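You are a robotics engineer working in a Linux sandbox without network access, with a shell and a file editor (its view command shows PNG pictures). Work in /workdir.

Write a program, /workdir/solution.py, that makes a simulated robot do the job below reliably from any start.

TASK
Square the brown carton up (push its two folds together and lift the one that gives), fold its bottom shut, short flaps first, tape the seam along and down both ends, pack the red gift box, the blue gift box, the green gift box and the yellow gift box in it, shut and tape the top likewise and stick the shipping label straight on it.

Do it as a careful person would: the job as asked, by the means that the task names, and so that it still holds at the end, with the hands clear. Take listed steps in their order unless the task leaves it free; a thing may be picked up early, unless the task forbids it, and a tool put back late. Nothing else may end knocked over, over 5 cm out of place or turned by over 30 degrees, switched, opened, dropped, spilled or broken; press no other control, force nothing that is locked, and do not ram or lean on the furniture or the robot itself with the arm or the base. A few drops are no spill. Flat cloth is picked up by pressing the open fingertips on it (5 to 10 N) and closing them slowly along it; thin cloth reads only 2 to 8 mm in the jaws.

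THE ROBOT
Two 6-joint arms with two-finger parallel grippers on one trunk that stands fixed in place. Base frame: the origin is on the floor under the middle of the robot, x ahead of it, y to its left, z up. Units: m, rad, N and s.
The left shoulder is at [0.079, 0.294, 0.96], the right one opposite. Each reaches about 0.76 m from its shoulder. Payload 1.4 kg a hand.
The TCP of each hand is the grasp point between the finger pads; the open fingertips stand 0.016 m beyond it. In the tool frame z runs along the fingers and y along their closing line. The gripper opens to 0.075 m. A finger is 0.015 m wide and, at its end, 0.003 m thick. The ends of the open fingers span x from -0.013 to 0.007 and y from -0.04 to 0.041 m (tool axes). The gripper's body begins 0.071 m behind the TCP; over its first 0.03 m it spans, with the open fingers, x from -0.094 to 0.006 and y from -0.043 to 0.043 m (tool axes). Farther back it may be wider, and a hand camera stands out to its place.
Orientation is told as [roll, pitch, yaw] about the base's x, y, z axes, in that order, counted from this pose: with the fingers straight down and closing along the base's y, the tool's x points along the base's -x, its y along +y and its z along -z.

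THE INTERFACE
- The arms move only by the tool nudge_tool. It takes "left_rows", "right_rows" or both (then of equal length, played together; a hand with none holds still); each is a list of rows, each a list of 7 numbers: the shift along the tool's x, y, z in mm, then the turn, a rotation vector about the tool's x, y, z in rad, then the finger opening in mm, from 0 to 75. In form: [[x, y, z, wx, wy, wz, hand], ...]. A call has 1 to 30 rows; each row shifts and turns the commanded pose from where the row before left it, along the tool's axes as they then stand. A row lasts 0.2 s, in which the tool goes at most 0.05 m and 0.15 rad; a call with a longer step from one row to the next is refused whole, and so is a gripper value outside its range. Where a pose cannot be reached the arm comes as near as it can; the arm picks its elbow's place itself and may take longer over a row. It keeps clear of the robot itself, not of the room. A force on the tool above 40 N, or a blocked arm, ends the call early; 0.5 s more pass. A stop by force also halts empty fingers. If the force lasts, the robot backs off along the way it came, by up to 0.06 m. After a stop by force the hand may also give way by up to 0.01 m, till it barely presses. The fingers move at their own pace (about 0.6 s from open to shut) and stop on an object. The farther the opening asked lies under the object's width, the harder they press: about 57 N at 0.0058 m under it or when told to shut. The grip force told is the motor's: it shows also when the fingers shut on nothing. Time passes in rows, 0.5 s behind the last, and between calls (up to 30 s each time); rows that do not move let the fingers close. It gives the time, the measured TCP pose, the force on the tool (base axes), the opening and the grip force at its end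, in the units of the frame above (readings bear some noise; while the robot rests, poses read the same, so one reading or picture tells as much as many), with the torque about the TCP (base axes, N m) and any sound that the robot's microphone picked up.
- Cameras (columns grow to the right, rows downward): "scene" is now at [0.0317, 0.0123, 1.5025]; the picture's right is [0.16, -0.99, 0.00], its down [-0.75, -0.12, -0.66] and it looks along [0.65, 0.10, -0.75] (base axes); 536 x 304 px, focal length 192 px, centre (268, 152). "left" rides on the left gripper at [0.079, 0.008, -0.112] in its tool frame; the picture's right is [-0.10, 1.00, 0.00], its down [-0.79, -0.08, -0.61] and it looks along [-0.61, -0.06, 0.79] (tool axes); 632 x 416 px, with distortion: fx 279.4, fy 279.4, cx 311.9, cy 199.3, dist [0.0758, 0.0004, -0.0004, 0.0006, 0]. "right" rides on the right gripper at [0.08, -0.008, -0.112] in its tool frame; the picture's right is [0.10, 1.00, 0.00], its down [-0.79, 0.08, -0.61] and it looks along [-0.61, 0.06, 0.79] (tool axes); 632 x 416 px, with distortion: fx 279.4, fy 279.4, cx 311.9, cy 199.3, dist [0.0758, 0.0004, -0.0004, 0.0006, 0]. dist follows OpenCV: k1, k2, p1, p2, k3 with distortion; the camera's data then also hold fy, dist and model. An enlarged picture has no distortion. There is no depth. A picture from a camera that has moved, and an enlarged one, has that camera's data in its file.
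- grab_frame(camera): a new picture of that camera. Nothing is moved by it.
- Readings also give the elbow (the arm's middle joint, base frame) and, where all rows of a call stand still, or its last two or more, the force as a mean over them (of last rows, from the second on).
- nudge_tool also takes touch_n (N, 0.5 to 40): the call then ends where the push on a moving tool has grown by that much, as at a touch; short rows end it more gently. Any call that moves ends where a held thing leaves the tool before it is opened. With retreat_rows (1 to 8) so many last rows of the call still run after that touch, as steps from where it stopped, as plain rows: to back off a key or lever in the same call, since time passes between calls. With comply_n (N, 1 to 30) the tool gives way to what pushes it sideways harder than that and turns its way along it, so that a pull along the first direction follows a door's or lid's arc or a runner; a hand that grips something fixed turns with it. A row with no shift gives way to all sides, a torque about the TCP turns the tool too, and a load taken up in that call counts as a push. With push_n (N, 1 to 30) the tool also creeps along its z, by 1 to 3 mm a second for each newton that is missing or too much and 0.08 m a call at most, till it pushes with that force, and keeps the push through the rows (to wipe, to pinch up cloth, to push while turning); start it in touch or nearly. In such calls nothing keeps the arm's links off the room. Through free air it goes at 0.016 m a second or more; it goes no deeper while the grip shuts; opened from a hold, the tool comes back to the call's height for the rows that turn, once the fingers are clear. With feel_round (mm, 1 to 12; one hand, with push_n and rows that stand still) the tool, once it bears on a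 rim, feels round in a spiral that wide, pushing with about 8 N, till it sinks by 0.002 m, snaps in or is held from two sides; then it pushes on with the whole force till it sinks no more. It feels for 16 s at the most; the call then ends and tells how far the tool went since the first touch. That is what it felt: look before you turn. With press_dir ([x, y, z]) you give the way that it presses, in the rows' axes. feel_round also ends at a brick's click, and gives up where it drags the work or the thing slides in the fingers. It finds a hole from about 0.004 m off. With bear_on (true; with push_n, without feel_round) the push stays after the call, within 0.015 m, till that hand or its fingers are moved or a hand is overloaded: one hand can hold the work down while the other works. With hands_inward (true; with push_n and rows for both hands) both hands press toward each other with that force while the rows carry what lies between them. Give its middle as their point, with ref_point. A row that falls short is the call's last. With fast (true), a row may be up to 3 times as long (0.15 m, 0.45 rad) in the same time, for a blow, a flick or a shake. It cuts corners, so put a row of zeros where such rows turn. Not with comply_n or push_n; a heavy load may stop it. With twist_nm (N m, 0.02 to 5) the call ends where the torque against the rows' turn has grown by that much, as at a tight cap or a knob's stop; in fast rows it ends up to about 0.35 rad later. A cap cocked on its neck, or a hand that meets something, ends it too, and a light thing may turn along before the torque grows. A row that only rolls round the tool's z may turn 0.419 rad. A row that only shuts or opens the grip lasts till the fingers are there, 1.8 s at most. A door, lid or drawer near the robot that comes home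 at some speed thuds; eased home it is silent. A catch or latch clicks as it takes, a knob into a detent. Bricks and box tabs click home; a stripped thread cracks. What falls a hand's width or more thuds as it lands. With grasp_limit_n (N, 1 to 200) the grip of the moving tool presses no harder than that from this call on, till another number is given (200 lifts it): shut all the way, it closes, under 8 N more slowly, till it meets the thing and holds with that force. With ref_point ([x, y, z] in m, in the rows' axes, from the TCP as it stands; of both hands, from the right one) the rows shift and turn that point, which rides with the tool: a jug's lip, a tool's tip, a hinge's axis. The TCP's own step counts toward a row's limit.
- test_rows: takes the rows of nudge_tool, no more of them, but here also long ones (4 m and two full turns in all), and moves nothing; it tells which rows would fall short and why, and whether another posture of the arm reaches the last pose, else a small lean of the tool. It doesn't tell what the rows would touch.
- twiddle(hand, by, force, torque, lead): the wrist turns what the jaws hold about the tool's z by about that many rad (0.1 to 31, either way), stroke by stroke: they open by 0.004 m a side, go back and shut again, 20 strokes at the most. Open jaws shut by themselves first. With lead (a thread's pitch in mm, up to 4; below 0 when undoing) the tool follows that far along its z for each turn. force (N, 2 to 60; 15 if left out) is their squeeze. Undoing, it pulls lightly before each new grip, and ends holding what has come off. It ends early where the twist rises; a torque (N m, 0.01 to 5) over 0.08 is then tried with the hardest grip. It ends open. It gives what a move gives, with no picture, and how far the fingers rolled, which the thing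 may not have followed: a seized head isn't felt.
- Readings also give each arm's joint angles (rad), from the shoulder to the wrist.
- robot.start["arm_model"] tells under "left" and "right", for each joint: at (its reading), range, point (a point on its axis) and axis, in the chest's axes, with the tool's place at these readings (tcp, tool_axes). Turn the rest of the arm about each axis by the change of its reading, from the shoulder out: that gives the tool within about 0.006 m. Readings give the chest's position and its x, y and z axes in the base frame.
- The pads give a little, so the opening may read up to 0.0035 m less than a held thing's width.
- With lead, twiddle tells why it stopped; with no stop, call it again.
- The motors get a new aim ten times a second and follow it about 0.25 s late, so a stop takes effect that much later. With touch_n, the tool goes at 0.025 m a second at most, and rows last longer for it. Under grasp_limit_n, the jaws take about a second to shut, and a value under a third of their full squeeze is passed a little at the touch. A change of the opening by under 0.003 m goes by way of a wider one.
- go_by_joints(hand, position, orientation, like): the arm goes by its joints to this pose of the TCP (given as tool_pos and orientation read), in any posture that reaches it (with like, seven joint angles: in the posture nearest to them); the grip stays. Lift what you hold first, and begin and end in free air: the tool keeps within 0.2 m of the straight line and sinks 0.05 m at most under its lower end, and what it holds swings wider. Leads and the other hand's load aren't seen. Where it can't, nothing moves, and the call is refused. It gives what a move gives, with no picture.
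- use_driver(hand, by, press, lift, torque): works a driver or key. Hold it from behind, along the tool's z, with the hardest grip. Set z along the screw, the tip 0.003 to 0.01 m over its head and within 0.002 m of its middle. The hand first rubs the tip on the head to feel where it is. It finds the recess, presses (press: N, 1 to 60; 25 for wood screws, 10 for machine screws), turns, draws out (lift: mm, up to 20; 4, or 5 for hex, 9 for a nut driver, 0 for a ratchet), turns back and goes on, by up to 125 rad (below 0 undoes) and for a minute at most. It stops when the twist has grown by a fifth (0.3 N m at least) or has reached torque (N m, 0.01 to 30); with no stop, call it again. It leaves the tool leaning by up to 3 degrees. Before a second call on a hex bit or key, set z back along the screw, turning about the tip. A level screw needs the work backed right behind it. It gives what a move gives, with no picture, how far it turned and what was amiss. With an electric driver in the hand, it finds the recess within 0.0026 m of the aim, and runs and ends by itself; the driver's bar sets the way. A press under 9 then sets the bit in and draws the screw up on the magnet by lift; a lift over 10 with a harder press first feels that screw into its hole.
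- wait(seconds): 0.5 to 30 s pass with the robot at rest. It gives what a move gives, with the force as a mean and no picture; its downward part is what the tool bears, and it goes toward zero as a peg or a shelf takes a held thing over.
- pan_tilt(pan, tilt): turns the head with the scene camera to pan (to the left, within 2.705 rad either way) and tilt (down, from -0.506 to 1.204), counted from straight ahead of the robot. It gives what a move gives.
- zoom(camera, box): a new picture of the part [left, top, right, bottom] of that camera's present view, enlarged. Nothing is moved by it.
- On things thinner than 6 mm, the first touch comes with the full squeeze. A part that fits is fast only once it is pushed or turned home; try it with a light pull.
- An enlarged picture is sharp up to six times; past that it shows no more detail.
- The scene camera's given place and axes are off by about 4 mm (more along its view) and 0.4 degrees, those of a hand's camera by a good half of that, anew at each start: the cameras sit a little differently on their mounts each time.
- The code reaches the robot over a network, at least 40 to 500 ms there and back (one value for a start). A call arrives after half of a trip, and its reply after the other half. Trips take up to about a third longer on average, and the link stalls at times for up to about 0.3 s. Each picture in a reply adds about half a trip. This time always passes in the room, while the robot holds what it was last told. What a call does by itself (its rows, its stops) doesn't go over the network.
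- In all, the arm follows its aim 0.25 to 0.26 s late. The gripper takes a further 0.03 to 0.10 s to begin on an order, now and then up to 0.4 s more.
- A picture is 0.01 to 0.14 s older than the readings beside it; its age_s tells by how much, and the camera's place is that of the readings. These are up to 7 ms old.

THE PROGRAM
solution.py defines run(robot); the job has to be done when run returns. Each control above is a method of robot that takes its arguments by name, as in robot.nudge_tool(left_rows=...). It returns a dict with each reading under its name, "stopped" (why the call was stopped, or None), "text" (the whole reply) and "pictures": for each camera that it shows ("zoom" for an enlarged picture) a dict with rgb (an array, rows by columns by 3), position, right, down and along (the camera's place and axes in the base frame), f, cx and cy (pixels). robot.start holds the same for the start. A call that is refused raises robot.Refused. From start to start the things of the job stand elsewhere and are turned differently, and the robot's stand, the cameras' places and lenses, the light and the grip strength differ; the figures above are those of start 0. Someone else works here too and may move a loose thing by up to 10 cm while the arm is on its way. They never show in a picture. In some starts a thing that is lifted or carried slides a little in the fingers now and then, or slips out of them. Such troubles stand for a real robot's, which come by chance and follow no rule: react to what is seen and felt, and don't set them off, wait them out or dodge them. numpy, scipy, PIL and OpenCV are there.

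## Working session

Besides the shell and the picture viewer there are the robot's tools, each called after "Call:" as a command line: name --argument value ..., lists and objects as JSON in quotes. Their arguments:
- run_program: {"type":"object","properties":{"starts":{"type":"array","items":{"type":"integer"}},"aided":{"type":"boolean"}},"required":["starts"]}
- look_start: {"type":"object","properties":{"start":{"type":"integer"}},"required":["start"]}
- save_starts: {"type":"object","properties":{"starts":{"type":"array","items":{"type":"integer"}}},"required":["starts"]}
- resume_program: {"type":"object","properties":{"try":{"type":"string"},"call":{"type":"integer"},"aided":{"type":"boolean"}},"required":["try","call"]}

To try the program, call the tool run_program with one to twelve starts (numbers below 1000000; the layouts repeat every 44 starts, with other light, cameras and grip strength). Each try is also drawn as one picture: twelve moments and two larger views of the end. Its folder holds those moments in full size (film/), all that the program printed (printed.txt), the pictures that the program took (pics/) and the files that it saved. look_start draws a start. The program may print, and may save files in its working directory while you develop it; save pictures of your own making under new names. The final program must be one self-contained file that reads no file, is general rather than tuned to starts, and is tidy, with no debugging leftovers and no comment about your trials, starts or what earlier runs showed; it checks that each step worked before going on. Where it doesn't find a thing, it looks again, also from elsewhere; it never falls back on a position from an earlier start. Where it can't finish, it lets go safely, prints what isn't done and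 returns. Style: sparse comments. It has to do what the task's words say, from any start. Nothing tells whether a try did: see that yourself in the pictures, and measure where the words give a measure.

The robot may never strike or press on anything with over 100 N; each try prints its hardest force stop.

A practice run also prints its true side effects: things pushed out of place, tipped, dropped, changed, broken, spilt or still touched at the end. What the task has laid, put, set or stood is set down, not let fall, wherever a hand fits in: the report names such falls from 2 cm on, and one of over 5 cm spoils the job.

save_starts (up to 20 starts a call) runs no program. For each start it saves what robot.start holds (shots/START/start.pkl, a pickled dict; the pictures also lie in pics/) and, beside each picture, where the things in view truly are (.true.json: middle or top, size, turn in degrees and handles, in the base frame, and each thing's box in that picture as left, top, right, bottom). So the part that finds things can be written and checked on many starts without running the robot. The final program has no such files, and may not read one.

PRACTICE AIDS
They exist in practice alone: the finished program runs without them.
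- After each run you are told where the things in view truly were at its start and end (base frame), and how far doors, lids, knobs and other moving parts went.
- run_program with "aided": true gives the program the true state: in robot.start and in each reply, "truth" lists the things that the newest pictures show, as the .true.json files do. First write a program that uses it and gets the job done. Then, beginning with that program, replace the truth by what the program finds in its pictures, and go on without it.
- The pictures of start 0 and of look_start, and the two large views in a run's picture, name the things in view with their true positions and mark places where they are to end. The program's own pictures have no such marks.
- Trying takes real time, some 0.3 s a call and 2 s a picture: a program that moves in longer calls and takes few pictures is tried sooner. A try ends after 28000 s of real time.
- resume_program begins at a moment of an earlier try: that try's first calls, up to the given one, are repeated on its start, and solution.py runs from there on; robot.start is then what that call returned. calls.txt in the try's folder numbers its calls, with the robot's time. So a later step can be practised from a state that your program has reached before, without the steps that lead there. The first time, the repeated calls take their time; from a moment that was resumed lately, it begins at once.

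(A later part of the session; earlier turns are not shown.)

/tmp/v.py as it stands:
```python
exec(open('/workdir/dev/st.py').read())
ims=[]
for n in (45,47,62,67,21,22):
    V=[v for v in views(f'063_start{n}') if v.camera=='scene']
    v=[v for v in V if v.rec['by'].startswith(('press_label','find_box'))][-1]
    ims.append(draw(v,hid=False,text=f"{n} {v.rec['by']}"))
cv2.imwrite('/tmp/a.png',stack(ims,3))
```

```bash
cd /workdir && rm -f /tmp/a.png; python3 dev/v.py 087 6 12; cat src/p8_tape.py
```

```text
# ---------------------------------------------------------------- taping

GUN_HOLDS = [tip(GRASP - 0.02 * Z, rot(Y, -lean) @ DOWN) for lean in (22, 27, 17, 32, 38, 12, 45, 7, 2, 52)]
TAPING_HOLDS = GUN_HOLDS[:5]
ROLLING_HOLDS = [pose(GRASP - (0.04 if face == 180 else 0.02) * X, rot(X, face)) @ tip(-0.012 * Z, rot(Y, -lean) @ rot(Z, flip) @ DOWN)
                 for flip in (0, 180) for lean in (20, 10, 0, -10, 35, 50) for face in (0, 90, 180, 270)]
END = HALF[0] + BOARD
SAG = 0.006


def sway(u):
    """How far the loaded wrist gives way sideways as the roller nears the robot."""
    return np.interp(u, (0.02, 0.1), (0, 0.0055))


class Taper(Folder):
    def hold_gun(self, hold):
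        self.hold = hold
        self.right.bear(3.8, apply(inv(hold), 0.015 * X), apply(inv(hold), ROLLER))

    def holds_gun(self):
        return self.right.jaw < 15 < self.right.width < 32

    def need_gun(self):
        if not self.holds_gun():
            raise Trouble("the tape gun has slipped out of the fingers")

    def gun_margin(self, hold, *places):
        return min(0.04, self.right.margin(*(shifted(T @ hold, up * Z) for T in places for up in (0, 0.115))))

    def gun_spots(self, yaw):
        return [level(x, y, GUN_HEIGHT, yaw) for x in np.arange(max(0.38, self.front + 0.12), 0.58, 0.015) for y in np.arange(-0.55, -0.26, 0.02)]

    def beside_gun(self):
        return self.things()[len(GUN_BLOCKS):] + self.carton()

    def gun_room(self, T):
        return room(apply(T, grid((-0.15, 0.155), (-0.063, 0.063))), self.beside_gun())

    def open_spot(self):
        return max(self.gun_spots(0), key=lambda T: 6 * min(self.gun_room(T), 0.04) - norm(T[:2, 3] - [max(0.42, self.front + 0.2), -0.35]))

    def gun_rest(self, holds=TAPING_HOLDS):
        """Where the gun waits: in its own place, or in the nearest one that is out of the carton's way and suits one of the holds."""
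        def handy(T):
            return room(apply(self.place, WORK_AREA), apply(T, GUN_BLOCKS)) > 0.015 and any(self.gun_margin(hold, T) > 0.02 for hold in holds)

        spots = sorted(self.gun_spots(np.clip(yaw_of(self.home), -10, 15)), key=lambda T: apart(T, self.home))
        return self.home if handy(self.home) else next((T for T in spots if self.gun_room(T) > 0.015 and handy(slid(T, (-0.01, 0.02, 0)))), self.home)

    def right_is_free(self, hand, jaw, blocks):
        spheres = arm_balls("right", hand, jaw)
        return min(spheres @ [0, 0, 1, -1]) > TABLE and self.right.margin(hand) > 0.03 and room(spheres, blocks) > 0.015

    def righting_way(self):
        """A hold and the hand's poses that bring a fallen gun into the open, rolled and headed better by up to a quarter turn."""
        lie, yaw = wrap(deg(np.arctan2(*self.gun[2, 1:3])) + 45) - 45, yaw_of(self.gun)
        here, (x, y), others = level(*self.gun[:2, 3], TABLE, yaw), self.open_spot()[:2, 3], self.beside_gun()
        for most, aside, heading in itertools.product((85, 80, 75, 0) if lie < -135 else (75, 70, 60, 50, 0), (0.04, 0, 0.1), (-30, -42)):
            there = level(x, y - aside, TABLE, np.clip(heading, yaw - 90, yaw + 90))
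            way = [blend(here, there, s) @ gun_rolled(lie - s * np.clip(lie, -most, most)) for s in np.linspace(0, 1, 7)]
            way = [self.gun, *(shifted(T, 0.025 * Z) for T in way), way[-1]]
            for hold in ROLLING_HOLDS if self.gun_room(way[-1]) > 0 else ():
                if (self.gun @ hold)[2, 2] < -0.5 and all(self.right_is_free(T @ hold, 38, others) for T in way):
                    return hold, [T @ hold for T in way]
        return None

    def hook_way(self):
        """Where the shut fingers go down behind the gun, as near to its middle as there is room, and where they draw it."""
        gun, others = list(apply(self.gun, GUN_BLOCKS)), self.beside_gun()
        way = 0.1 * unit((self.open_spot() - self.gun)[:3, 3] * [1, 1, 0] - 0.04 * Y)
        for p in apply(level(*self.gun[:2, 3], TABLE + 0.025, 0), np.array(sorted(grid((-0.13, 0.13), (-0.13, 0.13), count=27), key=norm))):
            for yaw, lean in itertools.product((0, 30, -30, 60, -60, 90), (0, 20, 35, 50)) if room(np.array([p + 0.45 * way]), gun) < 0.003 else ():
                hand = tip(p, rot(Z, yaw) @ rot(Y, -lean) @ DOWN)
                if self.right_is_free(hand, 0, others + gun) and all(self.right_is_free(shifted(hand, s * way), 0, others) for s in (0.5, 1)):
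                    return hand, shifted(hand, way)
        raise Trouble("the tape gun lies where no finger gets at it")

    def draw_gun_out(self):
        behind, drawn = self.hook_way()
        self.hop(self.travel_height(), right=self.right.eased(shifted(behind, 0.06 * Z), 0), jaw=0, exact=True)
        self.gun_out = True
        self.move(right=behind, speed=0.03, exact=True)
        self.move(right=drawn, speed=0.03)
        self.move(right=shifted(blend(behind, drawn, 0.9), 0.02 * Z), speed=0.03)

    def right_gun(self, hold, way):
        off = lambda hand: self.right.eased(shifted(hand @ pose(-0.035 * Z), 0.01 * Z), 0)
        self.hop(self.travel_height(), right=off(way[0]), jaw=60, exact=True, grasp_limit_n=200)
        self.settle("right")
        self.move(right=way[0], speed=0.03, exact=True)
        if self.grip("right", 0) > 15:
            self.hold_gun(hold)
            self.gun, self.gun_out = way[-1] @ inv(hold), True
            with contextlib.suppress(Trouble):
                self.move(right=way[1:-1], speed=0.05, spin=20)
                self.move(right=way[-1], speed=0.02)
            self.right.bear()
            self.move(right=self.right.goal, exact=True)
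        self.open_slowly("right", (26, 30, 34, 38, 44, 50))
        self.move(right=off(self.right.goal), speed=0.04)

    def take_gun(self, *bound_for):
        arm, doubted = self.right, None
        for _ in range(12):
            arm.bear()
            self.park("right")
            self.find_gun()
            if self.gun[2, 2] < 0.7 or all(self.gun_margin(H, self.gun) < -0.05 for H in GUN_HOLDS):
                if plan := self.righting_way():
                    self.right_gun(*plan)
                else:
                    self.draw_gun_out()
                continue
            hold = max(GUN_HOLDS, key=lambda H: self.gun_margin(H, self.gun, *bound_for))
            self.hop(TABLE + 0.12, right=shifted(self.gun @ hold, 0.08 * Z), jaw=60, exact=True, grasp_limit_n=200)
            seen, share = fit_on_table(self.eyes.look("right"), GUN, self.gun, (24, 14, 7, 3))
            if share > 0.66 and self.agrees(seen, self.gun):
                self.gun = seen
            elif doubted is None or apart(doubted, self.gun)[0] > 0.01:
                doubted = self.gun
                continue
            self.move(right=shifted(self.gun @ hold, 0.045 * Z), speed=0.05, exact=True)
            self.move(right=self.gun @ hold, speed=0.05, exact=True)
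            self.settle("right")
            self.grip("right", 0)
            self.gun_out = True
            if self.holds_gun():
                self.hold_gun(hold)
                self.move(right=arm.eased(shifted(self.gun @ hold, 0.1 * Z), 0), speed=0.06)
            if self.holds_gun():
                return
            self.grip("right", 60)
        raise Trouble("the tape gun does not come up")

    def gun_way(self):
        """Poses by which the gun is turned upright, low over a free part of the table, and raised beside the carton."""
        spot = self.open_spot()
        start, end = (joints_for("right", T) for T in (shifted(spot @ self.hold, 0.1 * Z), self.gun_at(-0.15, 0.04, 55)))
        way = []
        for share, up in ((0, 0.09), (0.25, 0.04), (0.5, 0.04), (0.75, 0.04), (0.85, self.seam()[2, 3] - TABLE + 0.02)):
            R = (fk("right", start + share * (end - start) * [-0.7, 1, 1, 1, 1, 1]) @ inv(self.hold))[:3, :3]
            way.append(pose([*spot[:2, 3], TABLE + up - (GUN_BLOCKS @ R[2]).min()], R) @ self.hold)
        return way

    def lay_gun(self, place):
        for _ in range(4):
            if not self.holds_gun():
                self.take_gun(place)
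            spot = place if self.gun_margin(self.hold, place) > -0.02 else self.gun_rest([self.hold])
            hand = spot @ self.hold
            upright = (self.right.goal @ inv(self.hold))[2, 2] < 0.5
            self.swing(right=(self.gun_way()[::-1] if upright else []) + [shifted(hand, 0.1 * Z)], speed=0.15)
            if self.holds_gun():
                self.move(right=shifted(hand, 0.015 * Z), speed=0.06, exact=True)
            if self.holds_gun():
                self.move(right=hand, speed=0.02)
            self.right.bear()
            self.move(right=self.right.goal, exact=True)
            self.open_slowly("right", (26, 32, 40, 50, 60))
            self.move(right=self.right.eased(raised(self.right.goal, TABLE + 0.1), 0), speed=0.06)
            self.park("right")
            self.gun = spot
            self.find_gun()
            if within(self.gun, place, 0.028, 18):
                self.gun_out = not within(self.gun, self.home, 0.028, 18)
                return
        raise Trouble("the tape gun does not lie in its place")

    def rest_gun(self):
        if self.holds_gun() or self.gun_out or self.gun_rest() is not self.home:
            self.lay_gun(self.gun_rest())

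    def put_gun_back(self):
        if self.gun_out:
            self.lay_gun(self.home)

    def check_hold(self):
        """The hand's camera shows whether the gun has slid in the fingers since it was taken up."""
        T = self.right.at @ inv(self.hold)
        seen = held_gun_in(self.eyes.look("right"), T, {"red": [HANDLE]}, range(0, 41, 8), (0, 0.01, 0.02), (30, 16, 7, 3))
        if self.holds_gun() and not within(seen, T, 0.018, 8):
            self.hold_gun(inv(seen) @ self.right.at)

    def see_seam(self):
        self.need_gun()
        gun = apply(self.right.at @ inv(self.hold), GUN_BLOCKS)
        view = self.eyes.zoom(np.concatenate([*gun, *self.carton()]), 0.015)
        view.hidden |= cv2.dilate(view.cover(gun), None, iterations=8)
        found = carton_in(view, [self.box], self.upper, self.lower)
        if found is not None:
            self.box = found[0]
        return view

    def see_gun(self):
        """Takes from one picture where the carton stands and how the gun sits in the hand."""
        view = self.see_seam()
        view.hidden = view.blank()
        view.hide(arm_balls("left", self.left.at, self.left.width))
        seen = held_gun_in(view, self.right.at @ inv(self.hold), GUN_WITH_TAPE, range(-12, 17, 4), [0], (16, 12, 7, 3))
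        self.hold_gun(inv(seen) @ self.right.at)

    def seam(self):
        """The middle of the shut flaps, with x toward the robot."""
        return level(*apply(self.box, (HINGE[1] + BOARD / 2) * Z), yaw_of(self.box) + 180)

    def roller(self):
        return apply(inv(self.seam()), self.right.end)

    def gun_pose(self, u, w, pitch, skew=0):
        return self.seam() @ pose([u, sway(u), w] + self.felt, rot(Z, skew) @ axes(Y, vec(-cos(pitch), 0, -sin(pitch)))) @ pose(-ROLLER)

    def gun_leeway(self, gun):
        hand, handle = gun @ self.hold, apply(gun, np.linspace(HANDLE[:4], HANDLE[4:], 5).reshape(-1, 3))
        return min((self.right.margin(hand) - 0.08) / 6, room(arm_balls("right", hand, 22)[:-15], TRUNK + [RIGHT_SHOULDER]) - 0.01, room(handle, TRUNK) - 0.012)

    def gun_at(self, u, w, pitch):
        """The hand's pose that puts the roller so far along the seam and so high, with the pitch as near as the arm allows."""
        tight = []
        for more, skew in sorted(itertools.product(range(-20, 21, 2), range(-6, 7, 2)), key=lambda c: c[0] ** 2 + 1.3 * c[1] ** 2):
            gun = self.gun_pose(u, w, pitch + more, skew)
            if (leeway := self.gun_leeway(gun)) > 0:
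                return gun @ self.hold
            tight.append((gun, leeway - abs(more) / 2000))
        return best(tight, -np.inf) @ self.hold

    def run_roller(self, slope, press, stations):
        """Presses the roller along a face of the carton, mending its way at each station, until the tape is heard to part."""
        arm, R = self.right, self.seam()[:3, :3]
        along, _, out = rot(Y, slope).T
        for u, w, pitch in stations:
            self.need_gun()
            if "snap" in self.heard:
                return
            arm.goal = arm.at
            self.move(right=self.gun_at(u + ROLLER_RADIUS * out[0], w + ROLLER_RADIUS * out[2], pitch), speed=0.02, spin=12, rest=1,
                      push={"right": R @ (self.drag[0] * along + self.drag[1] * Y - press * out)})
            miss = arm.miss @ R
            self.drag = np.clip(self.drag - vec(50 * miss @ along, 35 * miss[1]), -2.5, 2.5)
            self.felt = np.clip(self.felt + 0.7 * (miss @ out) * out, [-0.025, 0, -0.012], [0.025, 0, 0.012])

    def need_tape(self, rips):
        """Tape that has taken hold is heard to rip off its roll."""
        heard, self.heard = self.heard, ""
        if "snap" in heard or heard.count("rip") < rips:
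            raise Trouble("the tape has parted early" if "snap" in heard else "the tape does not take hold")

    def fly_roller(self, *stations):
        self.right.goal, self.drag = self.right.at, np.zeros(2)
        self.move(right=[self.right.goal] + [self.gun_at(*station) for station in stations], speed=0.04, spin=20, exact=True)

    def bear_down(self, force, along=0.0):
        self.move(left=self.left.goal, push={"left": self.seam()[:3, :3] @ vec(along, 0, -force)})

    def inch(self, step, flatten=0.0):
        """A small step up or down a wall that keeps the roller in line."""
        arm, across = self.right, self.seam()[:3, 1]
        self.need_gun()
        u, v, _ = self.roller()
        arm.goal = shifted(arm.goal, 0.4 * (sway(u) - v) * across)
        roller = apply(arm.goal, arm.push_at)
        self.move(right=pose(roller + step * Z, rot(across, flatten)) @ pose(-roller) @ arm.goal, speed=abs(step) / 0.6, push={"right": arm.push})

    def press_tail(self, end, pitch):
        """Presses the roller on an end wall and inches it down until tape is heard to pay out near the wall's middle."""
        arm, out = self.right, end * self.seam()[:3, 0]
        self.felt = SAG * Z
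        on_wall = self.gun_at(end * (END + ROLLER_RADIUS), -0.024, pitch)
        self.move(right=[on_wall, on_wall], speed=0.02, rest=1, push={"right": [-1.5 * out, -5 * out]})
        if end > 0:
            self.move(right=shifted(on_wall, np.clip(arm.miss @ out, -0.01, 0) * out), speed=0.02, push={"right": -5 * out})
        self.see_seam()
        for _ in range(20):
            w, known = self.roller()[2], len(self.heard)
            if w > 0.006:
                raise Trouble("the roller has slipped over the carton's edge")
            if w < -0.046 or arm.miss[2] > 0.018 or "snap" in self.heard:
                break
            self.inch(-0.003)
            if "rip" in self.heard[:known] and "rip" in self.heard[known:] and (w + self.roller()[2]) / 2 < -0.027:
                break
        self.felt = vec(self.roller()[0] - end * (END + ROLLER_RADIUS), 0, 0)
        return self.roller()[2]

    def tape_far_end(self):
        self.heard = ""
        self.fly_roller((-0.15, 0.02, 62), (-0.142, -0.022, 76))
        self.bear_down(13, -3)
        lowest = self.press_tail(-1, 80)
        self.heard = ""
        for _ in range(10):
            if self.roller()[2] < min(lowest + 0.027, -0.01):
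                self.inch(0.007, 1)
        self.heard = self.heard.split("snap")[-1]
        self.need_tape(1)
        on_wall, self.felt = self.right.at, vec(self.felt[0], 0, SAG)
        self.fly_roller((-0.128, 0.008, 75), (-0.13, 0.025, 70))
        self.bear_down(10)
        self.see_gun()
        self.felt[0] = np.clip(apply(inv(self.seam()) @ on_wall, self.right.push_at)[0] + END + ROLLER_RADIUS - 0.006, -0.008, 0.008)

    def tape_top(self):
        stations = lambda *places: [(u, 0, np.interp(u, (-0.1, 0, 0.1), (64, 48, 40))) for u in places]
        behind = lambda up, out=0.0: self.left.eased(self.box @ resting([0.06, 0.01 + out, HINGE[1] + 0.002 + up], rot(X, -40) @ axes(-Z, Y)))
        self.fly_roller((-0.097, 0.025, 64))
        self.run_roller(0, 6.5, stations(-0.097, -0.085))
        self.need_tape(0)
        self.move(left=[self.straddle(0.01), shifted(self.straddle(0.03), vec(-0.02, 0.02, 0))], speed=0.05)
        self.swing(left=[shifted(self.straddle(0.04), vec(-0.05, 0.14, 0)), behind(0.04, 0.13)], jaw=40)
        self.see_gun()
        self.felt[0] = 0
        self.run_roller(0, 6.5, stations(*np.linspace(-0.068, 0.04, 7)))
        self.need_tape(2)
        self.move(left=behind(0.02))
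        self.move(left=behind(0), push={"left": -8 * Z}, speed=0.04)
        self.see_gun()
        self.run_roller(0, 6.5, stations(0.058, 0.075, 0.09, 0.103))

    def tape_near_end(self):
        self.fly_roller((0.11, 0.02, 38), (0.135, 0.012, 38), (0.135, -0.012, 38))
        self.need_tape(1)
        self.bear_down(13, 2.3)
        self.right.goal = self.right.at
        lowest = self.press_tail(1, 38)
        self.run_roller(90, 5.5, [(END, lowest + 0.003, pitch) for pitch in range(42, 67, 4)])
        self.bear_down(12)
        self.fly_roller((0.15, -0.04, 52), (0.15, 0.04, 42))
        if "snap" not in self.heard or "rip" not in self.heard:
            raise Trouble("the tape is not pressed on and cut at the near end")

    def tape_seam(self):
        self.felt = SAG * Z
        if not self.left.push.any():
            self.shut_again()
        well_held = lambda: self.holds_gun() and any(self.hold is hold for hold in TAPING_HOLDS)
        for _ in range(5):
            if self.holds_gun():
                self.rest_gun()
            self.take_gun()
            if well_held():
                self.swing(right=self.gun_way() + [self.gun_at(-0.15, 0.04, 55)], speed=0.15, exact=True)
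                self.check_hold()
            if well_held():
                break
        self.see_gun()
        self.tape_far_end()
        self.tape_top()
        self.tape_near_end()
        self.move(left=shifted(self.left.goal, 0.04 * Z), speed=0.05)
        self.park("left")
        self.move(right=self.gun_at(0, 0.08, 40))

    def lift_gun_off(self):
        """Takes the gun off the carton from wherever it is. Rising, it draws the tape over its blade."""
        u, v, w = self.roller()
        if abs(v) < 0.08 and w < 0.07:
            self.felt, pitch = np.zeros(3), np.interp(u, (-0.12, 0, 0.12), (72, 52, 42))
            u += 0.015 * np.sign(u) * (w < 0.005)
            self.fly_roller((u, w + 0.01, pitch), (u, 0.04, pitch), (u, 0.09, 45))
```

View /tmp/a.png

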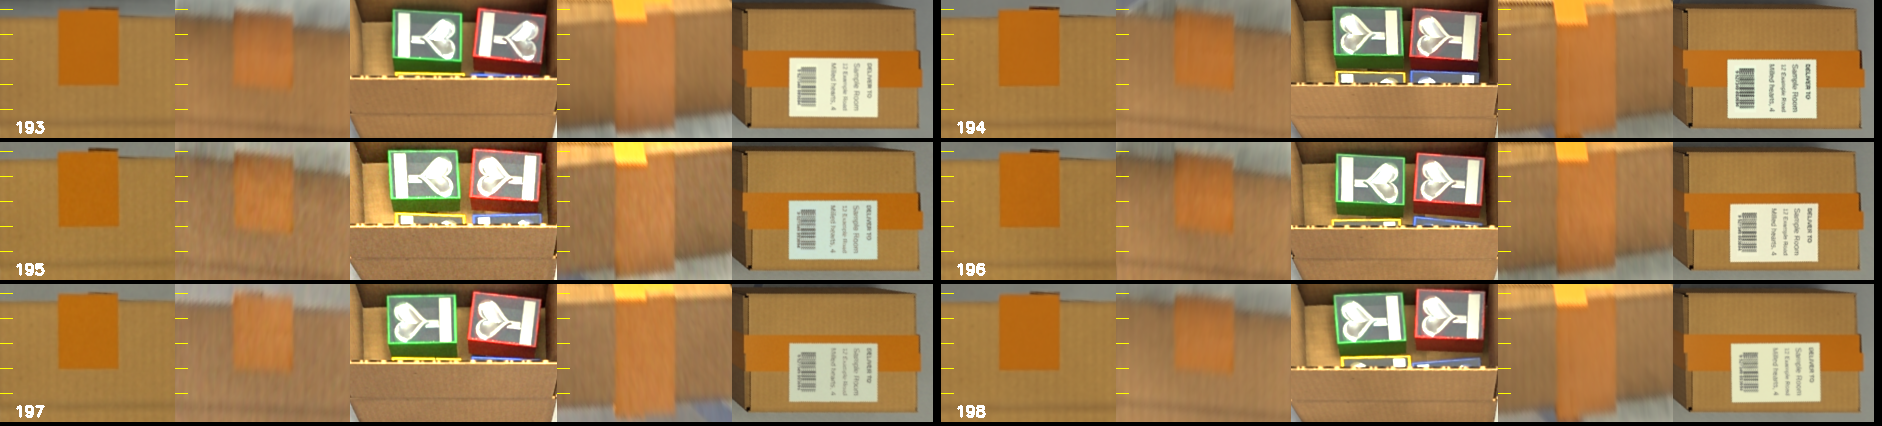

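```bash
cd /workdir && cat src/p9_job.py; cat src/p4_eyes.py
```

```text
# ---------------------------------------------------------------- the job

class Job(Labeller):
    def steps(self):
        def closing(end, bend):
            return [(f"fold the {end}'s short flaps", lambda: self.crease_short_flaps(bend)),
                    (f"turn the {end}'s seam toward the robot", self.turn_along),
                    (f"fold the {end}'s long flaps", self.fold_long_flaps),
                    (f"tape the {end}", self.tape_seam),
                    (f"lay the tape gun down after the {end}", self.rest_gun)]

        return [("find the things", self.survey), ("make room", self.make_room), ("square the carton", self.square),
                ("stand it bottom up", self.turn_bottom_up), *closing("bottom", 148),
                ("turn the carton over", self.turn_over), ("turn it across", self.turn_across),
                *((f"pack the {colour} gift box", lambda colour=colour: self.pack(colour)) for colour in COLOURS),
                *closing("top", 130), ("lay the label on", self.lay_label), ("press the label down", self.press_label),
                ("put the tape gun back", self.put_gun_back)]

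    def make_room(self):
        self.rest_gun()
        self.clear_gifts()

    def withdraw(self):
        """Sets down what the hands hold, other than the label, and takes them out of the way."""
        if self.holds_gun():
            self.lift_gun_off()
            self.rest_gun()
        free = [s for s, busy in zip(SIDE, (self.holds_gift(), self.label_out)) if not busy]
        for s in free:
            arm = self.arms[s]
            arm.bear()
            arm.goal = arm.at
            self.move(**{s: arm.goal}, jaw=np.clip(arm.width + 15, 15, 75), rest=2, grasp_limit_n=200)
        low = [s for s in free if self.arms[s].goal[2, 3] < TABLE + 0.28]
        if low:
            self.move(**{s: self.arms[s].eased(shifted(self.arms[s].goal @ pose(-0.03 * Z), 0.03 * Z)) for s in low}, speed=0.05)
        if free:
            self.park(*free)
        if self.holds_gift():
            self.hop(self.travel_height() + 0.04, left=raised(self.picked_at, CARRY), speed=0.12)
            self.left.bear()
            self.put(self.picked_at)
        self.park(*SIDE)

    def attempt(self, name, step, tries=4):
        for again in range(tries):
            try:
                if again:
                    self.withdraw()
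                    if self.box is not None:
                        self.find_box()
                step()
                return True
            except Exception as trouble:
                print(f"Could not {name}: {trouble}.")
        return False


def run(robot):
    job = Job(robot)
    steps = job.steps()
    while steps and job.attempt(*steps[0]):
        steps.pop(0)
    if steps:
        job.attempt("let go", job.withdraw, 1)
        print("Not done:", "; ".join(name for name, _ in steps))
    else:
        print("The carton is packed, taped and labelled.")

# ---------------------------------------------------------------- finding things

def best(fits, least):
    T, share = max(fits, key=lambda found: found[1], default=(None, 0))
    return T if share >= least else None


def near_robot(p):
    return 0.1 < p[0] < 0.9 and abs(p[1]) < 0.75


def flat_in(view):
    """The coarse patches leave out a tape roll that touches the carton in the picture."""
    fits, coarse = [], int(0.16 * view.focal[0]) | 1
    for blob in view.blobs("card", TABLE + 0.008, 15)[:4] + view.blobs("card", TABLE + 0.008, coarse)[:1]:
        T, size = rectangle(blob, TABLE)
        if size[0] > 0.3 and 0.17 < size[1] < 0.4:
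            T = slid(T, (0, 0, 90))
            fits.append(fit_on_table(view, {"lit card": FLAT}, T))
    T = best(fits, 0.3)
    if T is None:
        return None

    def slots(T):
        lines = [[(x, y, 0.012) for x in (-0.11, -0.09, -0.07, 0.07, 0.09, 0.11)] for y in np.linspace(0.02, 0.05, 31)]
        light = sample(view.rgb[..., 0], view.project(apply(T, lines))).mean(1)
        return light.min() / np.median(light)

    return best([fit_on_table(view, {"lit card": FLAT}, min(T, slid(T, (0, 0, 180)), key=slots))], 0.45)


def carton_fits(view, T, parts, spread):
    """Fits of the shape parts(x) on the table near the pose T, each as ((pose, x), share)."""
    def tried(T):
        x, share = fit([(view, "card")], lambda x: [apply(slid(T, x), parts(x[3:]))], vec(0.03, 0.03, 15, *spread), (30, 16, 8, 4))
        return (slid(T, x), x[3:]), share

    fits, expected = [tried(T)], apply(T, parts(np.zeros(len(spread))))
    if fits[0][1] < 0.75:
        z = expected[..., 2].mean()
        for blob, outline in zip(view.blobs("card", z, 15)[:1], patches(view.cover(expected))):
            fits += [tried(slid(T, (*(blob.mean(0) - view.on_level(outline[:, 0], z).mean(0))[:2], a))) for a in (0, -20, 20)]
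    return fits


def tube_in(view, flat):
    """The lying carton: the pose that it would have if it were pressed flat, and the angle by which it stands open."""
    fits = []
    for angle in (90, 4, 30, 60):
        if best(fits, 0.8) is None:
            parts = lambda x: apply(lying(angle + x[0]), carton_parts(corner=angle + x[0]))
            fits += [((T, angle + x[0]), share + 0.07 * (angle == 90)) for (T, x), share in carton_fits(view, flat, parts, [15])]
    return best(fits, 0.6)


def carton_in(view, poses, upper, lower):
    """The squared carton near the best of these poses: its pose and the angles of its upper flaps."""
    parts = lambda x: carton_parts(upper + x[1:], lower, 90 + x[0])
    return best([((found, upper + x[1:]), share) for T in poses for (found, x), share in carton_fits(view, T, parts, (8, 6, 6, 6, 6))], 0.55)


def gift_patches(view, colour, z):
    for name in ("whole " + colour, "whole faint " + colour):
        for T, size in (rectangle(blob, z) for blob in view.blobs(name, z)[:5]):
            if 0.05 < size[0] < 0.15 and 0.03 < size[1] < 0.12 and near_robot(T[:3, 3]):
                yield name, T


def gift_fit(view, name, T, floor, tipping=0.001, doubt=0.0):
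    def moved(x):
        tipped = slid(T, x) @ pose(R=rot(X, x[3]) @ rot(Y, x[4]))
        return shifted(tipped, (floor + x[5] - apply(tipped, GIFT_BLOCK)[:, 2].min()) * Z)

    reach = np.clip(0.014 * view.focal[0] / apart(T, view.T)[0], 4, 24)
    spread = vec(0.03, 0.03, 15, tipping, tipping, view.height_doubt)
    x, share = fit([(view, name)], lambda x: [[apply(moved(x), GIFT_BLOCK)]], spread, (reach, reach, reach / 2, 3))
    return moved(x), share - doubt


def gift_in(view, colour, where):
    """A gift box that lies on the table, else on top of another one or on a narrow side, else leans on something."""
    def starts(floor, height=GIFT[2]):
        return [(name, slid(T, (0, 0, a))) for name, T in gift_patches(view, colour, floor + height / 2) if where(T) for a in (0, 45, 90, 135)]

    fits = [gift_fit(view, name, T, TABLE) for name, T in starts(TABLE)]
    if best(fits, 0.8) is None:
        fits += [gift_fit(view, name, T, TABLE + GIFT[2], doubt=0.05) for name, T in starts(TABLE + GIFT[2])]
    if best(fits, 0.7) is None:
        fits += [gift_fit(view, name, T @ pose(R=rot(axis, 90)), TABLE, doubt=0.12)
                 for axis, height in zip((Y, X), GIFT) for name, T in starts(TABLE, height)]
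    if best(fits, 0.55) is None:
        fits += [gift_fit(view, name, T @ pose(R=rot(axis, 25)), TABLE, 6, 0.3) for name, T in starts(TABLE) for axis in (X, -X, Y, -Y)]
    return best(fits, 0.55)


def gift_near(view, colour, T, others):
    """A gift box from close by, where others that stand before it may hide a part."""
    view.hidden |= view.cover([apply(other, 1.15 * GIFT_BLOCK) for other in others if apart(other, view.T)[0] < apart(T, view.T)[0]])
    floor = apply(T, GIFT_BLOCK)[:, 2].min()
    return best([gift_fit(view, name, slid(T, (*(start - T)[:2, 3], a)), floor)
                 for name, patch in gift_patches(view, colour, T[2, 3]) if apart(patch, T)[0] < 0.06
                 for start, a in ((T, 0), (patch, 0), (patch, 45), (patch, 90), (patch, -45))], 0.55)


def gun_in(view):
    fits, red = [], [rectangle(blob, GUN_HEIGHT) for blob in view.blobs("red", GUN_HEIGHT + ROLL[2])[:8]]
    for (hub, size), (handle, length) in itertools.permutations(red, 2):
        d = (hub - handle)[:3, 3]
        if 0.06 < size[1] <= size[0] < 0.09 and length[0] > 0.09 and 0.1 < norm(d) < 0.18:
            T = level(*hub[:3, 3], deg(np.arctan2(d[1], d[0])) - 8) @ pose(-ROLL * [1, 1, 0])
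            fits.append(fit_on_table(view, GUN, T))
    return best(fits, 0.35)


def any_gun_in(view, carton):
    """The gun upright, else as it may have fallen: on its back or on one of its sides."""
    if (T := gun_in(view)) is not None:
        return T
    fits = []
    view.hidden |= view.cover(carton)
    for angle, model in ((-180, GUN), (-90, GUN_ON_SIDE), (90, GUN_ON_SIDE)):
        middle = apply(gun_rolled(angle), HANDLE).mean(0)
        for handle, length in (rectangle(blob, TABLE + middle[2]) for blob in view.blobs("red", TABLE + middle[2])[:3]):
            for yaw in (0, 180) if length[0] > max(0.06, 1.7 * length[1]) else ():
                T, share = fit_on_table(view, model, slid(handle, (0, 0, yaw)) @ pose(-middle) @ gun_rolled(angle), (30, 20, 14, 7, 3))
                roll = view.cover(placed(GUN, T)[1])
                if np.sum(view.tint("card") & roll & ~view.hidden) > 0.2 * roll.sum() and view.frames(view.project(apply(T, GUN_BLOCKS[:2]))).all():
                    fits.append((T, share))
    return best(fits, 0.36)


def leaning_gun_in(view):
    """The gun with its head on the table and its handle up on something."""
    middle, masks = HANDLE.mean(0), [view.tint(name) for name in GUN_WITH_TAPE]

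    def posed(x):
        R = rot(Z, x[2]) @ rot(Y, x[3]) @ rot(X, x[4])
        return pose(view.on_level(x[:2], TABLE - ((GUN_SHELL - middle) @ R[2]).min()), R) @ pose(-middle)

    def overlap(x):
        covers = map(view.cover, placed(GUN_WITH_TAPE, posed(x)))
        return np.prod([np.count_nonzero(cover & mask) / (1 + np.count_nonzero(cover | mask)) for cover, mask in zip(covers, masks)])

    def tried(start):
        x, share = fit([(view, name) for name in GUN_WITH_TAPE], lambda x: placed(GUN_WITH_TAPE, posed(start + x)), vec(30, 30, 15, 15, 20), (24, 14, 7, 3))
        return posed(start + x), share * view.frames(view.project(apply(posed(start + x), GUN_BLOCKS[:2]))).all()

    starts = [np.r_[cv2.minAreaRect(handle)[0], angles] for handle in patches(masks[0])[:2]
              for angles in itertools.product(range(0, 360, 15), (15, 35, 55), range(0, 360, 45))]
    return best(map(tried, sorted(starts, key=overlap)[-10:]), 0.4)


def held_gun_in(view, T, model, angles, depths, reaches):
    """The gun near the pose T. It may have slid between the pads or turned about them."""
    def tried(angle, depth):
        moved = lambda x: T @ pose(GRASP - depth * Z, rot(Y, angle)) @ small(x) @ pose(-GRASP)
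        x, share = fit([(view, name) for name in model], lambda x: placed(model, moved(x)), vec(0.004, 0.001, 0.003, 0.01, 0.04, 0.007), reaches)
        return moved(x), share - 0.002 * abs(angle) - 2 * depth

    seen = best([tried(angle, depth) for angle in angles for depth in depths], 0.2)
    return T if seen is None else seen


def label_in(view, z=LABEL_HEIGHT):
    def barcode(T):
        return sample(view.rgb[..., 1], view.project(apply(T, grid((-0.044, -0.028), (-0.022, 0.022))))).mean()

    fits = []
    for blob in view.blobs("paper", z)[:10]:
        T, size = rectangle(blob, z)
        if norm(size - [0.114, 0.076]) < 0.03:
            fits.append(fit_on_table(view, {"whole paper": [LABEL]}, min(T, slid(T, (0, 0, 180)), key=barcode), (7, 3)))
    return best(fits, 0.6)


def held_label_in(view, T):
    """The label as it droops from the fingers: the pose near T that it would have if it stood out level."""
    def moved(x):
        return T @ pose(PINCH) @ level(*x[:2], 0, x[2]) @ pose(-PINCH)

    def tried(droop):
        def shape(x):
            slopes = 22 + x[3] + (droop + x[4]) * vec(0, 0, 0.6, 0.9, 1)
            spine = PINCH + np.cumsum(vec(-0.015, 0.0285, 0.0285, 0.0285, 0.0285)[:, None] * np.column_stack([cos(slopes), 0 * slopes, -sin(slopes)]), 0)
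            return [[apply(moved(x), [p + y * Y for p in spine[k:k + 2] for y in (-0.038, 0.038)]) for k in range(4)]]

        x, share = fit([(view, "whole paper")], shape, vec(0.008, 0.012, 10, 5, 10), (40, 24, 12, 5, 3))
        return moved(x), share

    return best(map(tried, (0, 20, 40)), 0.4)


def leaflet_in(view, known):
    """The leaflet as a list of at most one block. Its drawings are the only brown that belongs to no known thing."""
    drawings = [blob for blob in view.blobs("card", TABLE, 3) if 0.5 < blob[:, 0].min() < 1.2 and abs(blob[:, 1].mean()) < 0.5
                and room(blob.mean(0)[None], known) > 0.05]
    if len(drawings) < 2:
        return []
    x, y, _ = np.concatenate(drawings).T
    return [apply(pose([x.min() - 0.035, y.mean(), TABLE], rot(Y, 25)), block((0, -0.26, 0), (0.05, 0.26, 0.3)))]


def table_edges_in(view, things):
    """The x of the table's front edge and the y of its left one, from the long straight steps of light beyond the things on it."""
    def steps(xs, ys, axis):
        points = np.stack(np.broadcast_arrays(*np.meshgrid(xs, ys, indexing="ij"), TABLE), -1).swapaxes(0, axis)
        light = np.log(5 + sample(view.rgb.mean(2), view.project(points)))
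        change = np.pad(np.median(light[4:] - light[:-4], axis=1), 2)
        return change - median_filter(change, 17)

    xs, ys, depth = np.arange(things[:, 0].min() - 0.01, 0.15, -0.003), np.arange(0.42, 0.76, 0.003), np.linspace(0.38, 0.72, 80)
    ahead = abs(steps(xs, np.linspace(-0.55, 0.45, 150), 0))
    sides = steps(depth, ys - TABLE_WIDTH, 1) + 3 * abs(steps(depth, ys, 1))
    return xs[np.argmax(ahead >= min(0.6 * ahead.max(), 0.08))], max(ys[sides.argmax()], things[:, 1].max() + 0.08)


def camera_mount(side):
    s = SIDE[side]
    return pose([0.0795, 0.008 * s, -0.112], axes(vec(-0.61, -0.06 * s, 0.79), vec(-0.1 * s, 1, 0)))


def viewpoints(arm, middle, other_arm, count=9):
    """Postures, as unlike each other as may be, in which a hand's camera looks at a point of the table."""
    s, mount, pool = SIDE[arm.side], camera_mount(arm.side), []
    for yaw, lean, pitch, far in itertools.product((-30, 0, 45, 90, 120), (0, 20, 40), (0, 20, 40), (0.26, 0.32, 0.38, 0.44)):
        T = pose(middle, rot(X, -s * lean) @ rot(Y, -pitch) @ rot(Z, -s * yaw) @ DOWN) @ pose(-apply(mount, far * unit([0, -0.25, 1])))
        if arm.margin(T) > 0.12 and (T @ mount)[2, 3] > TABLE + 0.5 * far:
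            spheres = arm_balls(arm.side, T, 75)
            x, y, z, r = spheres.T
            if min(z - r) > TABLE + 0.1 and max(x + r) < 0.6 and max(s * y + r) < 0.45 and min(x[:40]) > 0.13 and gap(spheres, other_arm) > 0.06:
                pool.append((arm.joints(T) * [2, 2, 1.5, 1, 1, 0.7], T))
    chosen = pool[:1]
    while len(chosen) < min(count, len(pool)):
        chosen.append(max(pool, key=lambda a: min(norm(a[0] - b[0]) for b in chosen)))
    return [T for _, T in sorted(chosen, key=lambda a: -a[0][5])]


class Eyes:
    def __init__(self, robot, body):
        self.robot, self.body = robot, body
        self.white = {name: white_of(picture["rgb"]) for name, picture in robot.start["pictures"].items()}
        self.error = {name: np.eye(4) for name in self.white}
        self.scene = None

    def view(self, picture, camera):
        view = View(picture, self.white[camera])
        if camera in SIDE:
            arm = self.body.arms[camera]
            view.q, view.mount = arm.q + arm.slack, inv(arm.told) @ view.T
            view.T, view.height_doubt = arm.at @ view.mount, 0.003
        view.T = view.T @ self.error[camera]
        for side, arm in self.body.arms.items():
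            view.hide(arm_balls(side, arm.at, arm.width))
        return view

    def look(self, camera="scene"):
        return self.view(self.robot.grab_frame(camera=camera)["pictures"][camera], camera)

    def face(self, pan=0.0, tilt=1.0):
        self.robot.pan_tilt(pan=pan, tilt=tilt)
        self.scene = self.look()

    def zoom(self, points, border=0.05):
        size = vec(*self.scene.rgb.shape[1::-1])
        px = self.scene.project(np.reshape(points, (-1, 1, 3)) + block((-border, -border, 0), (border, border, 0)))
        low, high = px.min((0, 1)), px.max((0, 1))
        half = size / 2 * np.clip(np.max((high - low) / size), 1 / 6, 1)
        middle = np.clip((low + high) / 2, half, size - half)
        reply = self.robot.zoom(camera="scene", box=[*(middle - half).tolist(), *(middle + half).tolist()])
        return self.view(reply["pictures"]["zoom"], "scene")

    def calibrate_head(self, view, flat):
        """The flat carton's known size tells how the head camera really sits. Gives the carton's pose."""
        spread = vec(0.004, 0.004, 0.008, 0.007, 0.007, 0.007, 0.03, 0.03, 5)
        shape = lambda x: [apply(view.T @ inv(view.T @ small(x)) @ slid(flat, x[6:]), FLAT)]
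        x, _ = fit([(view, "lit card")], shape, spread, (5, 3))
        self.error["scene"] = self.error["scene"] @ small(x)
        return slid(flat, x[6:])

    def calibrate_arm(self, arm, views, flat):
        """Finds an arm's joint zeros, base and camera mount from its own pictures of the flat carton."""
        shoulder = pose(SHOULDER[arm.side])
        base = lambda x: shoulder @ small(x[6:]) @ inv(shoulder)
        camera = lambda view, x: base(x) @ fk(arm.side, view.q + x[:6]) @ view.mount @ small(x[12:])
        spread = np.repeat([0.015, 0.04, 0.008, 0.015, 0.0015, 0.003], 3)
        x, share = fit([(view, "lit card") for view in views],
                       lambda x: [apply(view.T @ inv(camera(view, x)) @ flat, FLAT) for view in views], spread, (40, 30, 16, 8, 4, 3))
        if share > 0.6:
            arm.offset, arm.base, self.error[arm.side] = x[:6], base(x), small(x[12:])
            arm.goal = arm.at
        return share > 0.6
```

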